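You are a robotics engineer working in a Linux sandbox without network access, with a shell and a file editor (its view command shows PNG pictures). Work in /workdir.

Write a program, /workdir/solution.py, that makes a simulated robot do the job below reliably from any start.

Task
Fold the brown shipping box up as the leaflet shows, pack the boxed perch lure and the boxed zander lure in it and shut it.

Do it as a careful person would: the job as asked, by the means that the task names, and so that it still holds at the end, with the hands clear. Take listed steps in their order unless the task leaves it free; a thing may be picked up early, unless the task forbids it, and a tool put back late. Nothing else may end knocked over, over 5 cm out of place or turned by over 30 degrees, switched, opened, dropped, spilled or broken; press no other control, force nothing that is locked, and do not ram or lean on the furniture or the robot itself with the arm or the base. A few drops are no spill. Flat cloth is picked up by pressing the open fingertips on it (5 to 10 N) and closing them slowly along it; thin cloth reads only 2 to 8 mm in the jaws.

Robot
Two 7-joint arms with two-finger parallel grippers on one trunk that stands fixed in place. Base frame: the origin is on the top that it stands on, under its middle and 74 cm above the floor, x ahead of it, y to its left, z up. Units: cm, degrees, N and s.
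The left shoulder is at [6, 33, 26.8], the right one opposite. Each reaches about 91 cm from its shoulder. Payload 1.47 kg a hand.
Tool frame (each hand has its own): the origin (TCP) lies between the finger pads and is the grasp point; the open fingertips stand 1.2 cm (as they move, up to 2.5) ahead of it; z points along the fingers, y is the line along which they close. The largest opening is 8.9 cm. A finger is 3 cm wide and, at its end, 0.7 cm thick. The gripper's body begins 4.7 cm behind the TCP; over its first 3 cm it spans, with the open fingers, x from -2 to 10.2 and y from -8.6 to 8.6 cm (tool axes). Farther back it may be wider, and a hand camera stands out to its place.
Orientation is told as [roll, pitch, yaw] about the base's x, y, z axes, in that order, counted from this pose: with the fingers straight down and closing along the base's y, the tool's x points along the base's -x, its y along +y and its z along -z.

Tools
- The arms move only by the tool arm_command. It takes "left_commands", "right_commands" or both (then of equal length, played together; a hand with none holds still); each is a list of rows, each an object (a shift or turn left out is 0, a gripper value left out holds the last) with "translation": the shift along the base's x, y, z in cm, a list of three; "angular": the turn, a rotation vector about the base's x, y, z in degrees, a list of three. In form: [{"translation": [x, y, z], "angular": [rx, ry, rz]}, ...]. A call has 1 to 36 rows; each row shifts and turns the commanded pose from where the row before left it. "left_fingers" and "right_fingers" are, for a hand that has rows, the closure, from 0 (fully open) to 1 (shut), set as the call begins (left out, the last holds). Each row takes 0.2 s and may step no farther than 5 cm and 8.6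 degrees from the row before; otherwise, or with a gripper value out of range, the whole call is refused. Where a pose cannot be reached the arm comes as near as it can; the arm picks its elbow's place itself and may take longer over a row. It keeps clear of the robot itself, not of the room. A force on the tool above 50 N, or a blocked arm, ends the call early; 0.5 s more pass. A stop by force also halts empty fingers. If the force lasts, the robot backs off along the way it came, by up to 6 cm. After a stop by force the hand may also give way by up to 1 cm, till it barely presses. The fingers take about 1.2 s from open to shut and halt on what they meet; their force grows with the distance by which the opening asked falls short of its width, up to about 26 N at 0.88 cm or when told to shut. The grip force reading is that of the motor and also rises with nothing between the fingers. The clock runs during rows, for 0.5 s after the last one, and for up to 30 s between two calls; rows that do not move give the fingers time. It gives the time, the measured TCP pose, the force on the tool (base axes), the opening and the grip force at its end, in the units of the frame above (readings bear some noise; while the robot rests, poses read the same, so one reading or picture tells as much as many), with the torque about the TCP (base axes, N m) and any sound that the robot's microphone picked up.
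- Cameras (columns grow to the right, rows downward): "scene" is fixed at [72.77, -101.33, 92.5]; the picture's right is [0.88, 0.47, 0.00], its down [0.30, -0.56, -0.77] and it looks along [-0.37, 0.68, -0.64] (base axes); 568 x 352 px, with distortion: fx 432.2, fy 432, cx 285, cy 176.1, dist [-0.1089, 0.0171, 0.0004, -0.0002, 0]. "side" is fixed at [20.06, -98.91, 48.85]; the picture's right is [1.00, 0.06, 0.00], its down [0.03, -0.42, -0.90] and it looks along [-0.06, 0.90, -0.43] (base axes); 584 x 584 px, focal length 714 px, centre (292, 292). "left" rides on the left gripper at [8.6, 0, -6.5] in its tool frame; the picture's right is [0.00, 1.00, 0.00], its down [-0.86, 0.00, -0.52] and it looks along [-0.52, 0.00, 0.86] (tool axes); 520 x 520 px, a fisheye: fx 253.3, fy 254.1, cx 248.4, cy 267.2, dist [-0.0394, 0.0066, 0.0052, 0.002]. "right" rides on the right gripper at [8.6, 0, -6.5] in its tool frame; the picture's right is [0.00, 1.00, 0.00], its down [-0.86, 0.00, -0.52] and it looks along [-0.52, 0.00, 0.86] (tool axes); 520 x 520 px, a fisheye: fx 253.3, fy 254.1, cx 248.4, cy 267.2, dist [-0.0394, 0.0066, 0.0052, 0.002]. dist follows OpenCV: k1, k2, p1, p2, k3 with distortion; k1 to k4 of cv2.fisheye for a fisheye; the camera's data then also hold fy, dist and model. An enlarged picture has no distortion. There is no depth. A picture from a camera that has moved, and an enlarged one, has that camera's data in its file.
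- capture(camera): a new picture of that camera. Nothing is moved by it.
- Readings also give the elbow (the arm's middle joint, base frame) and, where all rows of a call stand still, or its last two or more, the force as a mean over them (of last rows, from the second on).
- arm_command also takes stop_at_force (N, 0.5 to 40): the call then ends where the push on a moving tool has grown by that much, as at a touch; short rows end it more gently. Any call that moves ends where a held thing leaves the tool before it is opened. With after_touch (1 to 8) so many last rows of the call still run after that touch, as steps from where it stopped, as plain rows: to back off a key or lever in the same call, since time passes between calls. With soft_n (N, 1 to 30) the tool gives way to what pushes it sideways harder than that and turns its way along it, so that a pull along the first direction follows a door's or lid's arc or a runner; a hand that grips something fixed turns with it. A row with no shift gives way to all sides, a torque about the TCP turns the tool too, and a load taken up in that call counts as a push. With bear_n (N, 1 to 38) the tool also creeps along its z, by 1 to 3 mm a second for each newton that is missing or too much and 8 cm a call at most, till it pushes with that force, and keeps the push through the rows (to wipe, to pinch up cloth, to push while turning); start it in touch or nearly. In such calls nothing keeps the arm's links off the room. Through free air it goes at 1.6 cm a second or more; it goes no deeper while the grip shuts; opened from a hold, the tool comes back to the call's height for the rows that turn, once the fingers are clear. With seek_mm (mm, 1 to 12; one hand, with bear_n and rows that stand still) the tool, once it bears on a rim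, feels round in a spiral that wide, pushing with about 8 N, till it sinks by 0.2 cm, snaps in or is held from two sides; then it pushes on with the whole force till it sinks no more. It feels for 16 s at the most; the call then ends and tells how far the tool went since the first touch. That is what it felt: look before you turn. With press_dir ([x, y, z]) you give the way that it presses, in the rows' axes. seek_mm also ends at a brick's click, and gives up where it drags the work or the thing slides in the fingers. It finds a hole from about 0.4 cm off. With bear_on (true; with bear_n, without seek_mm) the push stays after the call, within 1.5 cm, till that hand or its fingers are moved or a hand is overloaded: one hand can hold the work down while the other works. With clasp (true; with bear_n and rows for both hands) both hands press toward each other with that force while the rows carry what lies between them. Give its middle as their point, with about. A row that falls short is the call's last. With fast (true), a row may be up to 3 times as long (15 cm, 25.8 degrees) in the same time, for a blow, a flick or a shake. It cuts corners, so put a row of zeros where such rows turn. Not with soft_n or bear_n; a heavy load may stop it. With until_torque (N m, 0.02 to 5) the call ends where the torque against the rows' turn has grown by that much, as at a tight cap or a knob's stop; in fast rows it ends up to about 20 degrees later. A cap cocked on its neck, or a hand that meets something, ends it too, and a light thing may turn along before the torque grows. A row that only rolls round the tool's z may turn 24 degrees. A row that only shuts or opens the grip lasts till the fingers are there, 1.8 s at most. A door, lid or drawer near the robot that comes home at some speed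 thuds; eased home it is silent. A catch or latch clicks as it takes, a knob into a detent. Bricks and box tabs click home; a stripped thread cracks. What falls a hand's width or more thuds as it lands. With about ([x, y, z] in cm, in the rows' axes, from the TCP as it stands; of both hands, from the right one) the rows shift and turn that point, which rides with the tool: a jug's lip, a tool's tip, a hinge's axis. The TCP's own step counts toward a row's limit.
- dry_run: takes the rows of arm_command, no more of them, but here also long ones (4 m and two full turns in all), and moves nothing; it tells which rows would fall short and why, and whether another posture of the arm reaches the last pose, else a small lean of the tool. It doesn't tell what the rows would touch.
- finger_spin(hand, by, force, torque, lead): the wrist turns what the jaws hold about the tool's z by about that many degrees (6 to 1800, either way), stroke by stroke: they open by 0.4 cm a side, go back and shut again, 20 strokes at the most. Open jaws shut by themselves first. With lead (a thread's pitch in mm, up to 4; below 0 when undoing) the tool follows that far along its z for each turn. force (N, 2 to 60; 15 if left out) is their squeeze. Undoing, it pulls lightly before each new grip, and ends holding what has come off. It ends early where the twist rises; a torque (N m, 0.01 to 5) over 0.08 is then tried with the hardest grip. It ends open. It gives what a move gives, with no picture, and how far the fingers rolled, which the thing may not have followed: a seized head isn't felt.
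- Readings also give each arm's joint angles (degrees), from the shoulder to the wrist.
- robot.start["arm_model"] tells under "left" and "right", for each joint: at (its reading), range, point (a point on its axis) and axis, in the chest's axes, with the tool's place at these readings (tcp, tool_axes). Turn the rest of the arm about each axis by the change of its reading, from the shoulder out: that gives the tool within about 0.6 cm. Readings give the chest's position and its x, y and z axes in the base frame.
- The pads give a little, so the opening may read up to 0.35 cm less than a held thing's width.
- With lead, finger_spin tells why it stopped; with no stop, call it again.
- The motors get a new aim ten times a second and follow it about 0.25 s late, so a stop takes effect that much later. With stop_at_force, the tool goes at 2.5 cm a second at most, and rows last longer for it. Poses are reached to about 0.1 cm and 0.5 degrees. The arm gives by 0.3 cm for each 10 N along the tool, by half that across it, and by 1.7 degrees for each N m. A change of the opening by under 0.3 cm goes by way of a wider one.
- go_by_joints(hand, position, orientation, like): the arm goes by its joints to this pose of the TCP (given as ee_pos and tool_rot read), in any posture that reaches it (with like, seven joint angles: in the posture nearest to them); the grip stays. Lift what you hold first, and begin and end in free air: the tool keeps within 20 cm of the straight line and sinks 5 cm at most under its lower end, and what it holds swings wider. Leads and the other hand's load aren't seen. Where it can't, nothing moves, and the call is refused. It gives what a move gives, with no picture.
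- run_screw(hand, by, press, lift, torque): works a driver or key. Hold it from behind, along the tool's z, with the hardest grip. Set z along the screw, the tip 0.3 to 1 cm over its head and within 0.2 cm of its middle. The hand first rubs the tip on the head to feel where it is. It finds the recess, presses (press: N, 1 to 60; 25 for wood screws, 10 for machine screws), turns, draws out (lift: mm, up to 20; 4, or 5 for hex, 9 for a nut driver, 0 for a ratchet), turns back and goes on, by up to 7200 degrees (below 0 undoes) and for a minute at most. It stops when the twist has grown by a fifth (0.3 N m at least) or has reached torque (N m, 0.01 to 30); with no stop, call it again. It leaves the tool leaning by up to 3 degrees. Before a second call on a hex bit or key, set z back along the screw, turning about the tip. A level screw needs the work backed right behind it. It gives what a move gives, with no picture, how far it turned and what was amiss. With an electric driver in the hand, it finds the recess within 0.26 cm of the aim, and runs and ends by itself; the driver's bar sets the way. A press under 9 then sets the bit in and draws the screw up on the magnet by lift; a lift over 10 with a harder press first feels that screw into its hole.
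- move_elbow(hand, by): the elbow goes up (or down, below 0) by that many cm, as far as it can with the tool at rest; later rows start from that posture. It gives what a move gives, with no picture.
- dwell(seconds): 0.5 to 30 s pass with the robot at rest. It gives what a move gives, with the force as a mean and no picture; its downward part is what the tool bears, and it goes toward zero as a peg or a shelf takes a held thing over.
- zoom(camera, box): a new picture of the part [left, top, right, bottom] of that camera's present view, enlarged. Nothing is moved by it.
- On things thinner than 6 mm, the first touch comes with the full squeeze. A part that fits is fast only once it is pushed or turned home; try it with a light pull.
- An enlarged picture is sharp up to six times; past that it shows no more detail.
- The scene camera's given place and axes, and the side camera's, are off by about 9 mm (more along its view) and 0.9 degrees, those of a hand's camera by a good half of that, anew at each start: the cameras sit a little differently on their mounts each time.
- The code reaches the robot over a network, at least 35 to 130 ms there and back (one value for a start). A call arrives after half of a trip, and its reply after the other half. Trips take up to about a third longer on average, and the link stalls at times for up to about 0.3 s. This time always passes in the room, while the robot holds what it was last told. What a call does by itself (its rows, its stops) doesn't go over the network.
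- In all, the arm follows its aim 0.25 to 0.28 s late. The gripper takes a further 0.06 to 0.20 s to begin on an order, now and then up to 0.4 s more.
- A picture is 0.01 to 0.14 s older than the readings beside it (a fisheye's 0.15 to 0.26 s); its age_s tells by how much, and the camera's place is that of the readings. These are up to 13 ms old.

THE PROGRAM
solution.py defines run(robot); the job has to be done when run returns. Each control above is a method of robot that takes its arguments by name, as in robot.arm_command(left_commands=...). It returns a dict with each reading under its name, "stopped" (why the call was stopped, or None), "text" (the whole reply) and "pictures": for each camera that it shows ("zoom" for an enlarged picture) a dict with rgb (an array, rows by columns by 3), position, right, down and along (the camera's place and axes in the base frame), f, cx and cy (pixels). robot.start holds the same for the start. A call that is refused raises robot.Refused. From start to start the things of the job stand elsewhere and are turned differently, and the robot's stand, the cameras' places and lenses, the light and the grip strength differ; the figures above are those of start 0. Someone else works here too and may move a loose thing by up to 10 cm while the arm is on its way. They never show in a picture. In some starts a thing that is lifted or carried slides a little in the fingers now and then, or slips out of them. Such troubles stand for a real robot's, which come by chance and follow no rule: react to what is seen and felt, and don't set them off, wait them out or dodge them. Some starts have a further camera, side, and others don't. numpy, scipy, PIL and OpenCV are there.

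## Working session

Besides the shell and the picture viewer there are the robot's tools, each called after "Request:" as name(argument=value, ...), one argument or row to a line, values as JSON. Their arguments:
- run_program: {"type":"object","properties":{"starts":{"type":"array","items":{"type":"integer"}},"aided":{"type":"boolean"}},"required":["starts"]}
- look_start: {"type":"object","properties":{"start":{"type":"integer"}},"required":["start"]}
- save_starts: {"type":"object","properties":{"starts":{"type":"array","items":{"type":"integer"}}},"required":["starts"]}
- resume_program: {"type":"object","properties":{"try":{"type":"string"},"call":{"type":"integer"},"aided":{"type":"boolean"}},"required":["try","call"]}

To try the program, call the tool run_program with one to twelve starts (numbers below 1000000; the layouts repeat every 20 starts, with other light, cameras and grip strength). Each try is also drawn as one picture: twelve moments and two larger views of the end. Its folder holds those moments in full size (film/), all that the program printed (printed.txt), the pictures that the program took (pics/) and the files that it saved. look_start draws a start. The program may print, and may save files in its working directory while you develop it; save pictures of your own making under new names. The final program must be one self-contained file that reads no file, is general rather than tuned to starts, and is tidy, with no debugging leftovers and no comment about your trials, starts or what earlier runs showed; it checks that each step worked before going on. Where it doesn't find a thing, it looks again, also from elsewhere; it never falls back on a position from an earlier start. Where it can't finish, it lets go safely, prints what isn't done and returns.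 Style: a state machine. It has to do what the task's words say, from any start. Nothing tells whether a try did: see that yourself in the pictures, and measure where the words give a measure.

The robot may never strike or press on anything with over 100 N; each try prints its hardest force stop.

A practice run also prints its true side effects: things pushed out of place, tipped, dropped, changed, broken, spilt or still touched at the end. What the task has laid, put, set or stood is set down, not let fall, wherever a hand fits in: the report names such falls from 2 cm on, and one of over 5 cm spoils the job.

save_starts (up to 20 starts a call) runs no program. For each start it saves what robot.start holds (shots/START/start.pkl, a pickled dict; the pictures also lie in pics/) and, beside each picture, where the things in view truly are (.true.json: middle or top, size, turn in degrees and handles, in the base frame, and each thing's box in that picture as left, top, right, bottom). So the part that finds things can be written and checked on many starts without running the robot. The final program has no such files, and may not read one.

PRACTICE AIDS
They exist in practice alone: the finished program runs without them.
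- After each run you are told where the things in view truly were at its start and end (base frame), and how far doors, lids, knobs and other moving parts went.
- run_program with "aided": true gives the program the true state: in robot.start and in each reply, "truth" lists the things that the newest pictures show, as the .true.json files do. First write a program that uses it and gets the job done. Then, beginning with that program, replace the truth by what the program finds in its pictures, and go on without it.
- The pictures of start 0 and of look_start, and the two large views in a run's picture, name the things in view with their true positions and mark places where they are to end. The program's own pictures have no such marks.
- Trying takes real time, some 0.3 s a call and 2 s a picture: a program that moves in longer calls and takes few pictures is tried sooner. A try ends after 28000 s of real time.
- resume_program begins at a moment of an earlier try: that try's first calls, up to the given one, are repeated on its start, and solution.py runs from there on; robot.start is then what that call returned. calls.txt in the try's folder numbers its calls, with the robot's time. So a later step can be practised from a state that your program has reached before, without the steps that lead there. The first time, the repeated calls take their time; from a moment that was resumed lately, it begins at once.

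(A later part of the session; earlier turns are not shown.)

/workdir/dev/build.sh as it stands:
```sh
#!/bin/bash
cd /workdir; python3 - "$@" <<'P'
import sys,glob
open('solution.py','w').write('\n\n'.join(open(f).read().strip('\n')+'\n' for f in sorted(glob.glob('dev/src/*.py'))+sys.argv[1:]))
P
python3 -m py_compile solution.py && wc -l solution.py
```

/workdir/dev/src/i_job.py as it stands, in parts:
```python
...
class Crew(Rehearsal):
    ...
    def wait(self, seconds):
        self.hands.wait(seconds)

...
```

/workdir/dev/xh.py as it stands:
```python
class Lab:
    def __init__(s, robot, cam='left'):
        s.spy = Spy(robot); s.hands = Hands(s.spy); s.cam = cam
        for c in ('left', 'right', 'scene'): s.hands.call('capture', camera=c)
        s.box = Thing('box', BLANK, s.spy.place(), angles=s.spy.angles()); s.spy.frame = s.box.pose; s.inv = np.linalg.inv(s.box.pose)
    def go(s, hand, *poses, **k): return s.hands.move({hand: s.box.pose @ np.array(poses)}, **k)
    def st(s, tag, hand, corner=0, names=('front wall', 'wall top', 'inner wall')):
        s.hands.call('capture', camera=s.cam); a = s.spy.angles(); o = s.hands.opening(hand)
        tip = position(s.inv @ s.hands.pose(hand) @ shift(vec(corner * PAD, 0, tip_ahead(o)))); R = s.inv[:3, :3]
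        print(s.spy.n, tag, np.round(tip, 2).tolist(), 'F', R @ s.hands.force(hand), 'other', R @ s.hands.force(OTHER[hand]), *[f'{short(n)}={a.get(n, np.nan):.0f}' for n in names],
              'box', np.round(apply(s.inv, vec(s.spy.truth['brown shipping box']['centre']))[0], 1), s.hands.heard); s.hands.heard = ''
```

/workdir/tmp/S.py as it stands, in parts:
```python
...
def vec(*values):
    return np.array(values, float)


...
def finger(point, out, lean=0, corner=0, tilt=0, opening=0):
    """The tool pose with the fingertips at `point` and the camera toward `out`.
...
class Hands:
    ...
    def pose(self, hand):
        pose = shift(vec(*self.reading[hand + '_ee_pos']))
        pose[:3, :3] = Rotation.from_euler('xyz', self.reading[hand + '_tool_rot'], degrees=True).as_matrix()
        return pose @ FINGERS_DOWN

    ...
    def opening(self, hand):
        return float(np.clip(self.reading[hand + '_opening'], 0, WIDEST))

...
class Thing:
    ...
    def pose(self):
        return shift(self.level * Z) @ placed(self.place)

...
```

```bash
cd /workdir; for s in 25 36 38 39; do echo == $s; awk '/PLAY lock_front/{p=1} /PLAY (slide|crease)/{p=0} p' runs/062_start$s/log.txt | grep -v "go_\|track\|stop_at_force=2\|bear_n" | cut -c1-170 | awk '/look/ && !/measure/ {l=$0; next} /measure/{print l} {print}' | grep -v "l\* tip.* r\* tip" | head -60; done
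```

```text
== 25
290   604 PLAY lock_front lock the front wall [3] left .. at [ 30.2   3.1 516.5] score 7.6 cpu 55
293   613 arm  l* tip[  2.5 -10.9  12.5] F[-0.4 -0.3 -0.2] o4.4  
295   614 dwe   
299   620 arm stop_at_force=6  r* tip[-3.2  3.   1.1] F[-0.9  1.1  0.4] o0.0  
302   625 dwe  r* tip[-3.2  2.9  0.5] F[ 3.3  6.2 21.1] o0.0  
304   629 arm stop_at_force=6  l* tip[  2.4 -10.9   5.8] F[0.3 0.3 0.3] o4.4 r tip[-3.2  2.8  0.5] F[ 2.8  5.6 21.5] o0.0  
305   635 arm  l* tip[ 2.4 -4.9  1.6] F[ 0.9 -2.5  5.3] o4.6 r tip[-3.2  2.8  0.5] F[ 1.8  5.4 20.6] o0.0  
307   638 arm  l tip[ 2.4 -4.8  1.5] F[-0.5 -1.4  3.5] o4.5 r* tip[-4.1  5.2 11.7] F[-0.1  0.7 -0.5] o0.0  
308   640 arm  l* tip[ 2.5 -6.4  1.5] F[-0.8 -1.4  3. ] o2.4  
308   640 Setback: the jaws did not close on what they should.
309   641 dwe  l* tip[ 2.5 -6.4  1.5] F[-0.2 -1.2  3.9] o2.1  
310   643 arm  l* tip[ 2.6 -6.4  1.5] F[0.3 0.5 0.8] o4.1  
311   646 arm  l* tip[ 2.4 -6.4 14.4] F[-1.   0.6 -0.3] o4.2  
312   647 arm  r* tip[-4.2  5.2 14.6] F[-0.4 -0.1  0.1] o0.0  
313   648 dwe   
315   648 LOST box true quality -0.41 243
315   648 look35 [ 30.7   5.9 158. ] bw=3 fw=87 iw=57 lbe=82 lfe=89 ls=90 lid=2 rbe=85 rfe=89 rs=90 wt=79 
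315   648 measure fw 48/87 wt 60/79 iw 62/57 lead 11 OFF
315   648 LOST box true quality -0.37 249
319   661 dwe   
321   661 look36 [ 23.2   0.6 108. ] fw=50 iw=39 lbe=82 lfe=88 ls=88 rbe=85 rfe=86 rs=86 wt=57 
321   661 measure fw 53/50 wt 48/57 iw 44/39 lead 44 OFF
321   661 Not done yet: lock the front wall.
336   690 PLAY lock_front lock the front wall [3] left .. at [ 27.2   0.1 496.2] score 6.9 cpu 69
337   693 arm  r* tip[-29.3  17.8  33. ] F[-0.3 -0.4  0. ] o0.0  
340   699 arm  l* tip[  2.5 -10.7  12.5] F[-1.2 -0.2 -0.2] o4.5  
342   700 dwe   
346   706 arm stop_at_force=6  r* tip[-3.   3.2  1.2] F[-0.3  0.1  0.5] o0.0  
349   711 dwe  r* tip[-3.   2.9  0.5] F[ 1.3  6.8 23.5] o0.0  
351   715 arm stop_at_force=6  l* tip[  2.4 -10.8   5.7] F[-0.6  0.9  0.6] o4.5 r tip[-3.   2.9  0.5] F[ 1.9  5.7 22.2] o0.0  
352   721 arm  l* tip[ 2.5 -4.9  1.6] F[ 0.4 -2.6  3.7] o4.6 r tip[-3.   2.9  0.5] F[ 2.   5.5 22.2] o0.0  
354   724 arm  r* tip[-4.1  5.2 11.8] F[-0.1  0.2  0.6] o0.0 DEV8 q[-11 -50  59 156  59  60 140] mutual5.9  
355   726 arm  l* tip[ 2.4 -6.4  1.2] F[ 1.1 -1.3  3.7] o2.1  
355   726 Setback: the jaws did not close on what they should.
356   727 dwe  l* tip[ 2.4 -6.4  1.2] F[-0.  -1.   3.4] o2.0  
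357   729 arm  l* tip[ 2.5 -6.3  1.3] F[-0.4  0.1  0.8] o4.0  
358   732 arm  l* tip[ 2.5 -6.4 14.7] F[-0.1 -0.4 -0.5] o4.1  
359   734 arm  r* tip[-4.3  5.1 14.6] F[ 0.5 -0.4 -0.5] o0.0  
360   734 dwe   
362   734 LOST box true quality -0.42 231
362   734 look41 [ 28.5   2.5 139. ] bw=2 fw=87 iw=63 lbe=80 lfe=89 ls=89 rbe=84 rfe=89 rs=89 wt=76 
362   734 measure fw 61/87 wt 48/76 iw 47/63 lead 17 OFF
362   734 LOST box true quality -0.44 237
366   746 dwe   
368   746 look42 [  33.1   26.3 -177. ] fw=87 iw=46 lbe=80 lfe=89 ls=88 rbe=84 rfe=89 rs=85 wt=56 
368   746 measure fw 49/87 wt 48/56 iw 54/46 lead 26 OFF
368   746 Not done yet: lock the front wall.
384   776 PLAY lock_front lock the front wall [2] left .. at [ 30.    3.3 516.5] score 5.4 cpu 80
389   784 dwe   
393   791 arm stop_at_force=6  r* tip[-1.   4.8  1.1] F[ 0.1  0.  -0.6] o0.0  
396   796 dwe  r* tip[-1.2  4.6  0.3] F[ 3.4  6.2 21.9] o0.0  
398   799 arm stop_at_force=6  l* tip[  2.5 -11.    5.8] F[ 0.1  0.7 -0.4] o4.5 r tip[-1.2  4.6  0.3] F[ 3.   4.7 21.6] o0.0  
399   806 arm  l* tip[ 2.5 -4.8  1.6] F[ 0.6 -0.7  0.3] o4.6 r tip[-1.2  4.6  0.3] F[ 2.1  3.  21.2] o0.0  
401   809 arm  r* tip[-1.   9.4 11.4] F[-0.7  0.6  0.9] o0.0  
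402   810 arm  l* tip[ 2.3 -6.5  1.5] F[ 0.6 -1.2  3.2] o1.9  
402   810 Setback: the jaws did not close on what they should.
403   812 dwe   
404   814 arm  l* tip[ 2.4 -6.5  1.5] F[-0.1  0.8  0.6] o3.5  
405   816 arm  l* tip[ 2.5 -6.5 14.4] F[1.1 0.3 0. ] o3.5  
406   817 arm  r* tip[-1.   9.2 14.7] F[-0.1 -0.6  1.4] o0.0  
== 36
273   571 PLAY lock_front lock the front wall [5] right .. at [ 23.7  -0.1 389.2] score 5.4 cpu 56
279   583 dwe   
283   590 arm stop_at_force=6  l* tip[3.2 3.2 1.1] F[ 0.2  0.7 -0.7] o0.0  
286   595 dwe  l* tip[3.2 3.  0.5] F[-1.8  5.7 20.6] o0.0  
288   598 arm stop_at_force=6  l tip[3.2 3.  0.5] F[-0.5  6.3 22.3] o0.0 r* tip[ -2.2 -10.7   5.8] F[ 0.3 -0.5 -0.9] o4.5  
289   605 arm  l tip[3.2 3.  0.5] F[-2.2  5.5 22.5] o0.0 r* tip[-2.3 -4.6  1.7] F[-0.4 -3.6  5.2] o4.6  
291   608 arm  l* tip[ 4.3  5.4 11.9] F[-0.6 -0.4  0. ] o0.0 DEV7 q[ -9 -51  57 157  58  64 126] mutual3.9 r tip[-2.3 -4.5  1.6] F[-0.3 -1.2  2.7] o4.5  
292   609 arm  r* tip[-2.3 -6.2  1.4] F[-0.2 -0.8  3.1] o2.4  
292   609 Setback: the jaws did not close on what they should.
293   610 dwe  r* tip[-2.3 -6.2  1.4] F[-0.5 -1.5  3.6] o2.3  
294   611 arm  l* tip[ 4.3  5.3 14.7] F[ 0.3 -0.1 -0.6] o0.0 r tip[-2.3 -6.2  1.4] F[-0.1 -1.1  2.8] o2.3  
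295   613 arm  r* tip[-2.4 -6.2  1.4] F[-0.4  0.9  1.2] o4.3  
296   616 arm  r* tip[-2.2 -6.  14.6] F[-0.   0.4  0.2] o4.3  
297   617 dwe   
299   617 look34 [23.2  0.7 30. ] fw=51 iw=39 lbe=85 lfe=88 ls=88 rbe=85 rfe=87 rs=85 wt=57 
299   617 measure fw 50/51 wt 48/57 iw 48/39 lead 90 OFF
299   617 Not done yet: lock the front wall.
299   617 PLAY lock_front lock the front wall [5] right .. at [ 23.3   0.8 389.6] score 6.7 cpu 60
303   624 dwe   
307   630 arm stop_at_force=6  l* tip[3.1 3.  1.2] F[ 0.1 -0.  -0.4] o0.0  
310   636 dwe  l* tip[3.2 2.9 0.5] F[-3.6  4.4 19.9] o0.0  
312   639 arm stop_at_force=6  l tip[3.2 2.9 0.5] F[-2.7  5.6 20. ] o0.0 r* tip[ -2.4 -10.9   5.8] F[ 0.1 -0.  -0.2] o4.3  
313   646 arm  l tip[3.2 2.9 0.5] F[-2.5  5.  23.2] o0.0 r* tip[-2.5 -4.6  1.8] F[-0.4 -6.   5. ] o4.5  
315   648 arm  l* tip[ 4.4  5.3 11.9] F[-0.2  0.4  0.2] o0.0 DEV8 q[ -7 -52  55 159  58  64 126] mutual3.8  
316   650 arm  r* tip[-2.4 -6.   1.5] F[-0. -1.  2.] o2.0  
316   650 Setback: the jaws did not close on what they should.
317   651 dwe  r* tip[-2.4 -6.   1.4] F[ 0.3 -1.5  3.2] o1.8  
318   652 arm  l* tip[ 4.3  5.1 14.8] F[0.4 0.2 0. ] o0.0  
319   654 arm  r* tip[-2.5 -6.   1.4] F[-0.1  0.3  0.2] o2.9  
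320   657 arm  r* tip[-2.6 -6.  14.6] F[0.  0.  0.2] o2.9  
321   658 dwe   
323   658 look37 [23.1  1.  30. ] fw=90 iw=100 lbe=84 lfe=90 ls=89 rbe=85 rfe=90 rs=89 wt=80 
323   658 measure fw 88/90 wt 82/80 iw 97/100 lead 11
323   658 Not done yet: lock the front wall.
== 38
314   670 PLAY lock_front lock the front wall [5] right .. at [ 21.1  -2.9 396.8] score 5.0 cpu 54
317   679 arm  r* tip[ -2.5 -10.8  12.5] F[-0.5 -0.4  0. ] o4.5  
319   680 dwe   
323   687 arm stop_at_force=6  l* tip[3.  3.2 1.1] F[ 0.3 -0.3  0.5] o0.0  
326   692 dwe  l* tip[3.1 3.  0.5] F[-1.5  5.3 21.7] o0.0  
328   696 arm stop_at_force=6  l tip[3.1 3.  0.5] F[-2.8  5.1 21.1] o0.0 r* tip[ -2.4 -10.7   5.9] F[ 0.2 -0.2 -0.2] o4.5  
329   702 arm  l tip[3.1 3.  0.5] F[-1.4  5.5 20.4] o0.0 r* tip[-2.5 -4.7  1.6] F[ 0.5 -3.   4.5] o4.6  
331   705 arm  l* tip[ 4.2  5.2 11.9] F[ 1.5 -0.1 -1.5] o0.0 r tip[-2.5 -4.6  1.5] F[ 1.  -0.8  2.4] o4.6  
332   707 arm  r* tip[-2.5 -6.2  1.4] F[-1.2 -0.2  3.5] o2.4  
332   707 Setback: the jaws did not close on what they should.
333   708 dwe   
334   710 arm  l* tip[ 4.2  5.3 14.6] F[0.4 0.1 0.1] o0.0  
335   712 arm  r* tip[-2.4 -6.2  1.4] F[0.1 0.6 0.6] o3.9  
336   715 arm  r* tip[-2.5 -6.2 14.6] F[-1.   0.1 -0.2] o3.9  
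337   716 dwe   
339   716 look40 [20.4 -2.2 37. ] fw=52 iw=45 lbe=84 lfe=87 ls=87 rbe=86 rfe=88 rs=88 wt=57 
339   716 measure fw 50/52 wt 48/57 iw 49/45 lead 74 OFF
339   716 Not done yet: lock the front wall.
339   716 PLAY lock_front lock the front wall [5] right .. at [ 20.3  -2.1 396.9] score 5.1 cpu 57
342   723 arm  r* tip[ -2.5 -10.9  12.5] F[ 1.2 -0.3 -0.1] o4.5  
344   724 dwe   
348   730 arm stop_at_force=6  l* tip[3.  3.1 1.2] F[ 0.3 -0.4  0.3] o0.0  
351   736 dwe  l* tip[3.  3.  0.5] F[-2.   5.9 20.5] o0.0  
353   739 arm stop_at_force=6  l tip[3.1 2.9 0.5] F[-1.6  6.  22.7] o0.0 r* tip[ -2.5 -10.8   5.9] F[ 0.1 -0.9  0.7] o4.5  
354   746 arm  l tip[3.1 2.9 0.5] F[-1.3  4.  23.3] o0.0 r* tip[-2.5 -4.8  1.6] F[ 1.4 -2.7  2.9] o4.6  
356   749 arm  l* tip[ 4.3  5.2 11.8] F[ 1.1 -0.6 -0.6] o0.0 DEV7 q[  4 -54  56 160  59  62 144] mutual2.4  
357   750 arm  r* tip[-2.4 -6.3  1.4] F[ 0.1 -2.   4.8] o1.9  
357   750 Setback: the jaws did not close on what they should.
358   752 dwe  r* tip[-2.4 -6.3  1.4] F[ 0.7 -1.7  1.8] o1.6  
359   753 arm  l* tip[ 4.3  5.1 14.7] F[0.8 0.1 0.6] o0.0  
360   755 arm  r* tip[-2.4 -6.3  1.4] F[ 1.2 -0.1  0.5] o3.5  
361   758 arm  r* tip[-2.5 -6.3 14.6] F[0.3 0.1 0.3] o3.5  
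362   759 dwe   
364   759 look43 [20.5 -2.2 37. ] fw=90 iw=105 lbe=84 lfe=90 ls=88 rbe=86 rfe=90 rs=89 wt=70 
364   759 measure fw 89/90 wt 82/70 iw 92/105 lead 40 OFF
364   759 Not done yet: lock the front wall.
380   792 PLAY lock_front lock the front wall [0] right !! at [ 24.  -11.6 366.5] score 1.1 cpu 68
387   806 dwe   
391   812 arm stop_at_force=6  l* tip[-1.   5.   1.2] F[ 0.3 -0.  -0.5] o0.0  
394   817 dwe  l* tip[-1.   4.6  0.3] F[-1.   4.8 20.9] o0.0  
396   821 arm stop_at_force=6  l tip[-1.   4.6  0.3] F[-0.9  4.1 21.8] o0.0 r* tip[ 2.3 -7.1  5.8] F[0.  1.  0.6] o4.5  
397   826 arm  l tip[-1.   4.6  0.3] F[-1.2  4.3 22.6] o0.0 r* tip[ 2.3 -4.8  1.5] F[-0.9 -3.6  2. ] o4.5 click, click 
399   829 arm  l* tip[-1.2  9.1 11.2] F[-1.1 -0.1 -0.5] o0.0  
400   830 arm  r* tip[ 2.3 -6.3  1.3] F[-0.7 -0.4 -0.3] o0.9  
401   832 arm  r* tip[ 2.3 -6.3  1.3] F[-5.1 -0.5 24.2] o0.9  
402   835 arm  r* tip[ 2.4 -6.3  1.3] F[-0.4 -0.8 -0.4] o3.0  
403   836 arm  r* tip[ 2.3 -6.3  8. ] F[ 0.2 -0.2 -0.1] o3.0  
404   838 arm  r* tip[ 2.3 -6.3  7. ] F[0.8 0.  0.2] o0.0  
405   840 arm  r* tip[ 2.3 -6.2  6.4] F[-3.5 -0.5 19.4] o0.0  
406   842 arm  r* tip[ 2.3 -6.3 12.9] F[ 0.5 -0.3  0.8] o0.0  
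407   843 dwe   
409   843 look48 [ 24.1 -11.6   6. ] fw=90 iw=96 lbe=84 lfe=90 ls=89 rbe=86 rfe=90 rs=89 wt=83 
409   843 measure fw 88/90 wt 82/83 iw 98/96 lead 42
== 39
260   557 PLAY lock_front lock the front wall [0] right .. at [ 33.1 -24.4 370.1] score 6.6 cpu 53
263   566 arm  r* tip[  2.5 -10.9  12.5] F[-0.6  0.2 -0.4] o4.5  
265   568 dwe   
269   574 arm stop_at_force=6  l* tip[-1.   5.   1.1] F[ 0.  -0.5 -0.1] o0.0  
272   579 dwe  l* tip[-0.9  4.5  0.3] F[-2.4  8.3 22.5] o0.0  
274   583 arm stop_at_force=6  l tip[-0.8  4.4  0.3] F[-2.6  6.7 21.3] o0.0 r* tip[  2.6 -11.    5.9] F[0.8 0.2 1.2] o4.5  
275   590 arm  l tip[-0.8  4.4  0.3] F[-2.5  5.1 21.7] o0.0 r* tip[ 2.6 -5.   1.7] F[-1.6 -2.4  4. ] o4.6  
277   592 arm  l* tip[-1.2  9.  10.9] F[-0.3 -0.2 -0.1] o0.0  
278   594 arm  r* tip[ 2.7 -6.5  1.5] F[-0.5 -1.8  4.3] o2.2  
278   594 Setback: the jaws did not close on what they should.
279   595 dwe  r* tip[ 2.7 -6.5  1.5] F[-0.9 -1.6  3.7] o2.1  
280   596 arm  l* tip[-1.2  9.1 14.8] F[-0.4 -0.9  0.2] o0.0 r tip[ 2.7 -6.5  1.4] F[-1.6 -1.7  3. ] o1.8  
281   599 arm  r* tip[ 2.6 -6.5  1.4] F[ 0.3 -0.2 -0.5] o3.8  
282   601 arm  r* tip[ 2.6 -6.6 14.5] F[-0.4 -0.1  0.2] o3.8  
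283   602 dwe   
285   602 look34 [ 33.4 -24.8  10. ] fw=89 iw=98 lbe=85 lfe=90 ls=90 rbe=87 rfe=90 rs=90 wt=74 
285   602 measure fw 88/89 wt 82/74 iw 91/98 lead 9 OFF
285   602 Not done yet: lock the front wall.
285   602 PLAY lock_front lock the front wall [0] right .. at [ 33.3 -24.7 370. ] score 7.0 cpu 56
288   610 arm  r* tip[ 2.5 -7.2 12.5] F[0.  0.1 0.3] o4.5  
290   611 dwe   
294   617 arm stop_at_force=6  l* tip[-1.1  4.9  1.1] F[ 0.3 -0.6 -0.1] o0.0  
297   622 dwe  l* tip[-0.9  4.4  0.3] F[-2.8  7.1 21.1] o0.0  
299   625 arm stop_at_force=6  l tip[-0.9  4.4  0.3] F[-2.6  6.7 20.8] o0.0 r* tip[ 2.7 -7.5  7.7] F[-0.  -1.2  1.8] o4.5  (touch)
299   625 Setback: a hand met something on its way down.
301   630 arm  l* tip[-0.9  4.7 13.4] F[-0.6 -0.1 -0.4] o0.0  
302   632 arm  r* tip[ 2.6 -7.7  7.9] F[-0.4 -0.9  0.8] o6.5  
303   634 arm  r* tip[ 2.6 -7.7 15.5] F[-0.3  0.9 -0.2] o6.5  
304   635 dwe   
306   635 look37 [ 33.6 -25.1  10. ] fw=41 iw=56 lbe=85 lfe=83 ls=86 rbe=87 rfe=87 rs=88 wt=57 
306   635 measure fw 39/41 wt 60/57 iw 56/56 lead 74
306   635 Not done yet: lock the front wall.
339   706 PLAY lock_front lock the front wall [6] left .. at [ 33.   23.9 170.2] score 5.9 cpu 72
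345   718 dwe   
349   724 arm stop_at_force=6  r* tip[0.9 4.9 1.2] F[-0.1  1.2  0.6] o0.0  
352   729 dwe  r* tip[0.8 4.3 0.3] F[ 3.1  7.7 22.5] o0.0  
354   733 arm stop_at_force=6  l* tip[ -2.4 -11.8   5.9] F[-0.5 -0.2  0.8] o4.6 r tip[0.8 4.3 0.3] F[ 2.1  5.6 20.9] o0.0  
355   740 arm  l* tip[-2.5 -4.9  1.6] F[-1.4 -3.   0.6] o4.6 r tip[0.8 4.2 0.3] F[ 1.7  4.2 20.3] o0.0  
357   743 arm  r* tip[ 1.2  9.1 11. ] F[0.4 0.1 0.6] o0.0  
358   745 arm  l* tip[-2.5 -6.5  1.4] F[ 0.2 -0.2  0.3] o0.9  
359   747 arm  l* tip[-2.7 -6.6  1.3] F[ 5.9 -0.4 19.3] o0.9  
360   750 arm  l* tip[-2.7 -6.6  1.3] F[-0.5 -0.5  0.1] o3.0  
361   751 arm  l* tip[-2.5 -6.5  8.1] F[ 0.3 -0.  -0.5] o3.0  
362   752 arm  l* tip[-2.5 -6.5  7.1] F[-0.6 -0.5  0. ] o0.0  
363   755 arm  l* tip[-2.7 -6.5  6.4] F[ 4.2  0.1 14.1] o0.0 click, click 
364   756 arm  l* tip[-2.5 -6.4 13. ] F[0.3 0.1 0.5] o0.0  
365   757 dwe   
367   757 look44 [ 33.4  24.1 170. ] fw=90 iw=98 lbe=85 lfe=90 ls=89 rbe=87 rfe=90 rs=89 wt=81 
367   757 measure fw 90/90 wt 82/81 iw 97/98 lead 27
```

```bash
cd /workdir; cat > dev/x5.py <<'E'
def run(robot):
    L = Lab(robot, 'left'); h = 'right'; u = -2.5
    way = np.sign((L.inv @ L.hands.pose(h))[0, 0])
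    g = lambda z: finger(vec(u, -6.3, z), way * X)
    L.st('start', h)
    L.go(h, g(1.4), opening={h: 0}, rest=4); L.st(f'pinch {L.hands.opening(h)} {L.hands.reading[h + "_gripper_force"]}', h)
    for i in range(7):
        L.hands.wait(1.5); L.st(f'wait {L.hands.opening(h)} t={L.spy.clock:.0f}', h)
        if L.hands.opening(h) < 1.1: break
    L.go(h, g(0.55), step=.15, rest=2); L.st(f'down {L.hands.opening(h)}', h)
    L.go(h, g(0.55), opening={h: 3}, rest=4); L.st('open', h)
    L.go(h, g(8)); L.go(h, g(7), opening={h: 0}, rest=3); L.st('over', h)
    L.go(h, g(5.8), step=.15, rest=3); L.st('press', h)
    L.go(h, g(9.5)); L.st('up', h)
E
dev/build.sh dev/hook.py dev/xh.py dev/x5.py
```

```text
2213 solution.py
```

Request:
resume_program(
  try="062_start36",
  call=291,
  aided=true,
)

```text
start 36: the program ran to its end; ended at 629 s after 25 calls; force stops 0; side effects: none; picture: runs/063_start36/film.png
truly, at the start (base frame, cm): brown shipping box middle [16.7, -14.1, 0.2], turned -20.0 degrees; boxed perch lure middle [8.6, -69.3, 1.9], turned -14.0 degrees; brown shipping box inside top [16.7, -14.0, 0.3], turned -20.0 degrees; boxed zander lure middle [10.6, -61.0, 1.9], turned -14.0 degrees; shipping box leaflet middle [51.6, -13.6, 13.3], turned -86.0 degrees; brown shipping box right lid wing middle [33.9, 0.1, 0.2], turned to 0.0 degrees (shut 90.0, open 0.0); order board middle [10.5, -61.7, 0.6], turned -14.0 degrees; boxed roach lure middle [12.7, -52.6, 1.9], turned -14.0 degrees; brown shipping box right back ear middle [31.6, -9.8, 0.2], turned to 0.0 degrees (shut 90.0, open 0.0); brown shipping box lid middle [23.3, 3.6, 0.2], turned to -0.0 degrees (shut 90.0, open 0.0); brown shipping box lid flap middle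 [26.3, 11.8, 0.2], turned to -0.0 degrees (shut 90.0, open 0.0); brown shipping box right side middle [28.4, -18.4, 0.2], turned to -0.0 degrees (shut 90.0, open 0.0); brown shipping box back wall middle [20.1, -5.0, 0.2], turned to -0.0 degrees (shut 90.0, open 0.0); brown shipping box right front ear middle [25.1, -27.1, 0.2], turned to -0.0 degrees (shut 90.0, open 0.0); brown shipping box left lid wing middle [12.9, 7.8, 0.2], turned to 0.0 degrees (shut 90.0, open 0.0); brown shipping box inner wall middle [11.0, -29.5, 0.2], turned to 0.0 degrees (shut 90.0, open 0.0)
truly, at the end (base frame, cm): brown shipping box middle [23.8, 0.1, 0.2], turned 29.0 degrees; boxed perch lure middle [8.6, -69.3, 1.9], turned -14.0 degrees; brown shipping box inside top [23.7, 0.3, 0.3], turned 29.0 degrees; boxed zander lure middle [10.6, -61.0, 1.9], turned -14.0 degrees; brown shipping box wall top middle [26.9, -5.4, 6.3], turned to 82.6 degrees (shut 90.0, open 0.0); brown shipping box inner wall middle [26.7, -5.1, 3.3], turned to 96.6 degrees (shut 90.0, open 0.0); brown shipping box front wall middle [27.0, -5.7, 3.2], turned to 89.6 degrees (shut 90.0, open 0.0); brown shipping box left front ear middle [21.2, -8.5, 3.2], turned to 89.6 degrees (shut 90.0, open 0.0); brown shipping box right back ear middle [26.3, 9.0, 3.3], turned to 85.6 degrees (shut 90.0, open 0.0); brown shipping box right front ear middle [32.5, -2.2, 3.3], turned to 89.6 degrees (shut 90.0, open 0.0); brown shipping box left side middle [15.5, -4.4, 3.2], turned to 89.7 degrees (shut 90.0, open 0.0); brown shipping box right side middle [32.0, 4.7, 3.2], turned to 88.8 degrees (shut 90.0, open 0.0); brown shipping box back wall middle [19.0, 8.6, 0.2], turned to -0.0 degrees (shut 90.0, open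 0.0); brown shipping box left back ear middle [14.9, 2.7, 3.2], turned to 84.9 degrees (shut 90.0, open 0.0); brown shipping box lid middle [14.6, 16.7, 0.2], turned to 0.0 degrees (shut 90.0, open 0.0); brown shipping box right lid wing middle [24.2, 22.4, 0.2], turned to 0.3 degrees (shut 90.0, open 0.0)
truly, parts that move: brown shipping box right lid wing turns from 90 (shut) to 0 (open) degrees: 0 at the start, 0 to 0.3 on the way, 0.3 at the end; brown shipping box right back ear turns from 90 (shut) to 0 (open) degrees: 0 at the start, -27.9 to 149.5 on the way, 85.6 at the end; brown shipping box lid turns from 90 (shut) to 0 (open) degrees: -0 at the start, -0.1 to 0.3 on the way, 0 at the end; brown shipping box lid flap turns from 90 (shut) to 0 (open) degrees: -0 at the start, -0 to 0.1 on the way, 0.1 at the end; brown shipping box right side turns from 90 (shut) to 0 (open) degrees: -0 at the start, -0 to 147.2 on the way, 88.8 at the end; brown shipping box back wall turns from 90 (shut) to 0 (open) degrees: -0 at the start, -0.5 to 0.3 on the way, -0 at the end; brown shipping box right front ear turns from 90 (shut) to 0 (open) degrees: -0 at the start, -27.9 to 150.9 on the way, 89.6 at the end; brown shipping box left lid wing turns from 90 (shut) to 0 (open) degrees: 0 at the start, 0 to 0.3 on the way, 0.3 at the end
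4 start [-2.4, -4.56, 1.58] F [-0.2 -0.3  2.1] other [-0.2 -0.7  0.3] fw=90 wt=97 iw=44 box [0.  0.  0.2] 
6 pinch 2.36 24.3 [-2.55, -6.39, 1.3] F [-0.3 -1.9  3.8] other [0.7 0.2 0.8] fw=89 wt=89 iw=75 box [-0.2 -0.7  0.2] 
8 wait 2.25 t=612 [-2.54, -6.37, 1.28] F [-1.2 -1.1  5.3] other [-0.2 -0.1 -0.3] fw=89 wt=86 iw=79 box [-0.2 -0.7  0.2] 
10 wait 2.13 t=614 [-2.52, -6.39, 1.29] F [ 0.2 -1.8  5.2] other [-0.9  0.   0. ] fw=89 wt=83 iw=84 box [-0.1 -0.6  0.2] 
12 wait 2.08 t=616 [-2.52, -6.39, 1.29] F [ 0.1 -2.5  3.9] other [ 0.1 -0.3  0.1] fw=89 wt=82 iw=85 box [-0.1 -0.6  0.2] 
14 wait 0.9 t=618 [-2.56, -6.42, 1.3] F [-1.  -0.5  2.1] other [-0.2  0.  -0.7] fw=90 wt=71 iw=109 box [-0.1 -0.   0.2] 
16 down 0.9 [-2.35, -6.21, 1.15] F [-5.1 -3.1 17.4] other [-0.4 -0.1 -0.1] fw=90 wt=80 iw=100 box [-0.   0.1  0.2] click, click
18 open [-2.36, -6.2, 1.17] F [-0.5 -0.4 -0.1] other [0.  0.1 0.1] fw=90 wt=80 iw=99 box [-0.   0.1  0.2] 
21 over [-2.63, -6.35, 6.88] F [0.6 1.  0. ] other [-0.1 -0.3  0.1] fw=90 wt=80 iw=99 box [-0.   0.1  0.2] 
23 press [-2.37, -6.1, 6.42] F [-5.5 -0.8 14.3] other [ 1.1 -0.1  1.1] fw=90 wt=82 iw=97 box [0.1 0.2 0.2] 
25 up [-2.42, -6.23, 9.48] F [-0.5 -0.9 -0.3] other [-0.6 -0.5 -0.2] fw=90 wt=83 iw=97 box [0.  0.1 0.2]
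```

```bash
cd /workdir; sed -i 's/L.go(h, g(1.4), opening/L.go(h, g(0.7), step=.3, rest=2); L.st("low", h); L.go(h, g(0.7), opening/; s/g(0.55)/g(0.0)/g' dev/x5.py; dev/build.sh dev/hook.py dev/xh.py dev/x5.py
```

```text
2213 solution.py
```

Request:
resume_program(
  try="062_start36",
  call=291,
  aided=true,
)

```text
start 36: the program ran to its end; ended at 626 s after 21 calls; force stops 0; side effects: none; picture: runs/064_start36/film.png
truly, at the start (base frame, cm): brown shipping box middle [16.7, -14.1, 0.2], turned -20.0 degrees; boxed perch lure middle [8.6, -69.3, 1.9], turned -14.0 degrees; brown shipping box inside top [16.7, -14.0, 0.3], turned -20.0 degrees; boxed zander lure middle [10.6, -61.0, 1.9], turned -14.0 degrees; shipping box leaflet middle [51.6, -13.6, 13.3], turned -86.0 degrees; brown shipping box right lid wing middle [33.9, 0.1, 0.2], turned to 0.0 degrees (shut 90.0, open 0.0); order board middle [10.5, -61.7, 0.6], turned -14.0 degrees; boxed roach lure middle [12.7, -52.6, 1.9], turned -14.0 degrees; brown shipping box right back ear middle [31.6, -9.8, 0.2], turned to 0.0 degrees (shut 90.0, open 0.0); brown shipping box lid middle [23.3, 3.6, 0.2], turned to -0.0 degrees (shut 90.0, open 0.0); brown shipping box lid flap middle [26.3, 11.8, 0.2], turned to -0.0 degrees (shut 90.0, open 0.0); brown shipping box right side middle [28.4, -18.4, 0.2], turned to -0.0 degrees (shut 90.0, open 0.0); brown shipping box back wall middle [20.1, -5.0, 0.2], turned to -0.0 degrees (shut 90.0, open 0.0); brown shipping box right front ear middle [25.1, -27.1, 0.2], turned to -0.0 degrees (shut 90.0, open 0.0); brown shipping box left lid wing middle [12.9, 7.8, 0.2], turned to 0.0 degrees (shut 90.0, open 0.0); brown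 shipping box inner wall middle [11.0, -29.5, 0.2], turned to 0.0 degrees (shut 90.0, open 0.0)
truly, at the end (base frame, cm): brown shipping box middle [23.9, 0.3, 0.2], turned 29.0 degrees; boxed perch lure middle [8.6, -69.3, 1.9], turned -14.0 degrees; brown shipping box inside top [23.8, 0.4, 0.3], turned 29.0 degrees; boxed zander lure middle [10.6, -61.0, 1.9], turned -14.0 degrees; brown shipping box wall top middle [27.0, -5.3, 6.3], turned to 82.5 degrees (shut 90.0, open 0.0); brown shipping box inner wall middle [26.8, -5.0, 3.3], turned to 96.8 degrees (shut 90.0, open 0.0); brown shipping box front wall middle [27.2, -5.6, 3.2], turned to 89.6 degrees (shut 90.0, open 0.0); brown shipping box right back ear middle [26.4, 9.2, 3.3], turned to 85.3 degrees (shut 90.0, open 0.0); brown shipping box right front ear middle [32.7, -2.1, 3.3], turned to 89.6 degrees (shut 90.0, open 0.0); brown shipping box left side middle [15.7, -4.3, 3.2], turned to 89.8 degrees (shut 90.0, open 0.0); brown shipping box right side middle [32.2, 4.9, 3.2], turned to 88.9 degrees (shut 90.0, open 0.0); brown shipping box back wall middle [19.2, 8.8, 0.2], turned to -0.0 degrees (shut 90.0, open 0.0); brown shipping box left back ear middle [15.1, 2.9, 3.2], turned to 84.6 degrees (shut 90.0, open 0.0); brown shipping box lid middle [14.7, 16.8, 0.2], turned to -0.0 degrees (shut 90.0, open 0.0); brown shipping box right lid wing middle [24.3, 22.5, 0.2], turned to 0.3 degrees (shut 90.0, open 0.0); brown shipping box left lid wing middle [4.8, 11.6, 0.2], turned to 0.3 degrees (shut 90.0, open 0.0)
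truly, parts that move: brown shipping box right lid wing turns from 90 (shut) to 0 (open) degrees: 0 at the start, 0 to 0.3 on the way, 0.3 at the end; brown shipping box right back ear turns from 90 (shut) to 0 (open) degrees: 0 at the start, 0 to 86.1 on the way, 85.3 at the end; brown shipping box lid turns from 90 (shut) to 0 (open) degrees: -0 at the start, -0 to 0.1 on the way, -0 at the end; brown shipping box lid flap turns from 90 (shut) to 0 (open) degrees: -0 at the start, -0 to 0.1 on the way, 0.1 at the end; brown shipping box right side turns from 90 (shut) to 0 (open) degrees: -0 at the start, -0 to 90.2 on the way, 88.9 at the end; brown shipping box back wall turns from 90 (shut) to 0 (open) degrees: -0 at the start, -0.4 to -0 on the way, -0 at the end; brown shipping box right front ear turns from 90 (shut) to 0 (open) degrees: -0 at the start, -0 to 90.8 on the way, 89.6 at the end; brown shipping box left lid wing turns from 90 (shut) to 0 (open) degrees: 0 at the start, 0 to 0.3 on the way, 0.3 at the end
4 start [-2.4, -4.56, 1.58] F [-0.2 -0.3  2.1] other [-0.2 -0.7  0.3] fw=90 wt=97 iw=44 box [0.  0.  0.2] 
6 low [-2.47, -6.28, 0.85] F [0.2 1.2 2.9] other [0.7 0.2 0.8] fw=90 wt=98 iw=56 box [-0.1 -0.8  0.2] 
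8 pinch 0.92 27.3 [-2.53, -6.3, 0.67] F [-0.3 -0.7  4.2] other [-0.3  0.1 -0.2] fw=90 wt=71 iw=109 box [-0.1  0.   0.2] 
10 wait 0.92 t=615 [-2.51, -6.27, 0.68] F [-0.8  0.6  0.3] other [ 0.4  0.8 -0.8] fw=90 wt=71 iw=109 box [-0.2  0.1  0.2] 
12 down 0.92 [-2.16, -6.17, 0.64] F [-6.4 -1.4 23.3] other [-0.4  0.3 -0.4] fw=90 wt=74 iw=106 box [0.2 0.2 0.2] 
14 open [-2.18, -6.16, 0.65] F [ 0.5 -0.9 -0.3] other [ 0.4  0.1 -0.2] fw=90 wt=77 iw=102 box [0.2 0.1 0.2] 
17 over [-2.48, -6.35, 6.94] F [ 0.   0.  -0.3] other [-0.4  0.1 -0.7] fw=90 wt=77 iw=102 box [0.2 0.1 0.2] 
19 press [-2.22, -6.15, 6.42] F [-6.7 -1.4 16.7] other [ 0.2  0.4 -0.3] fw=90 wt=82 iw=97 box [0.2 0.1 0.2] click, click
21 up [-2.36, -6.28, 9.36] F [-0.3  0.1  0.8] other [ 0.4 -0.2  1.2] fw=90 wt=82 iw=97 box [0.2 0.2 0.2]
```

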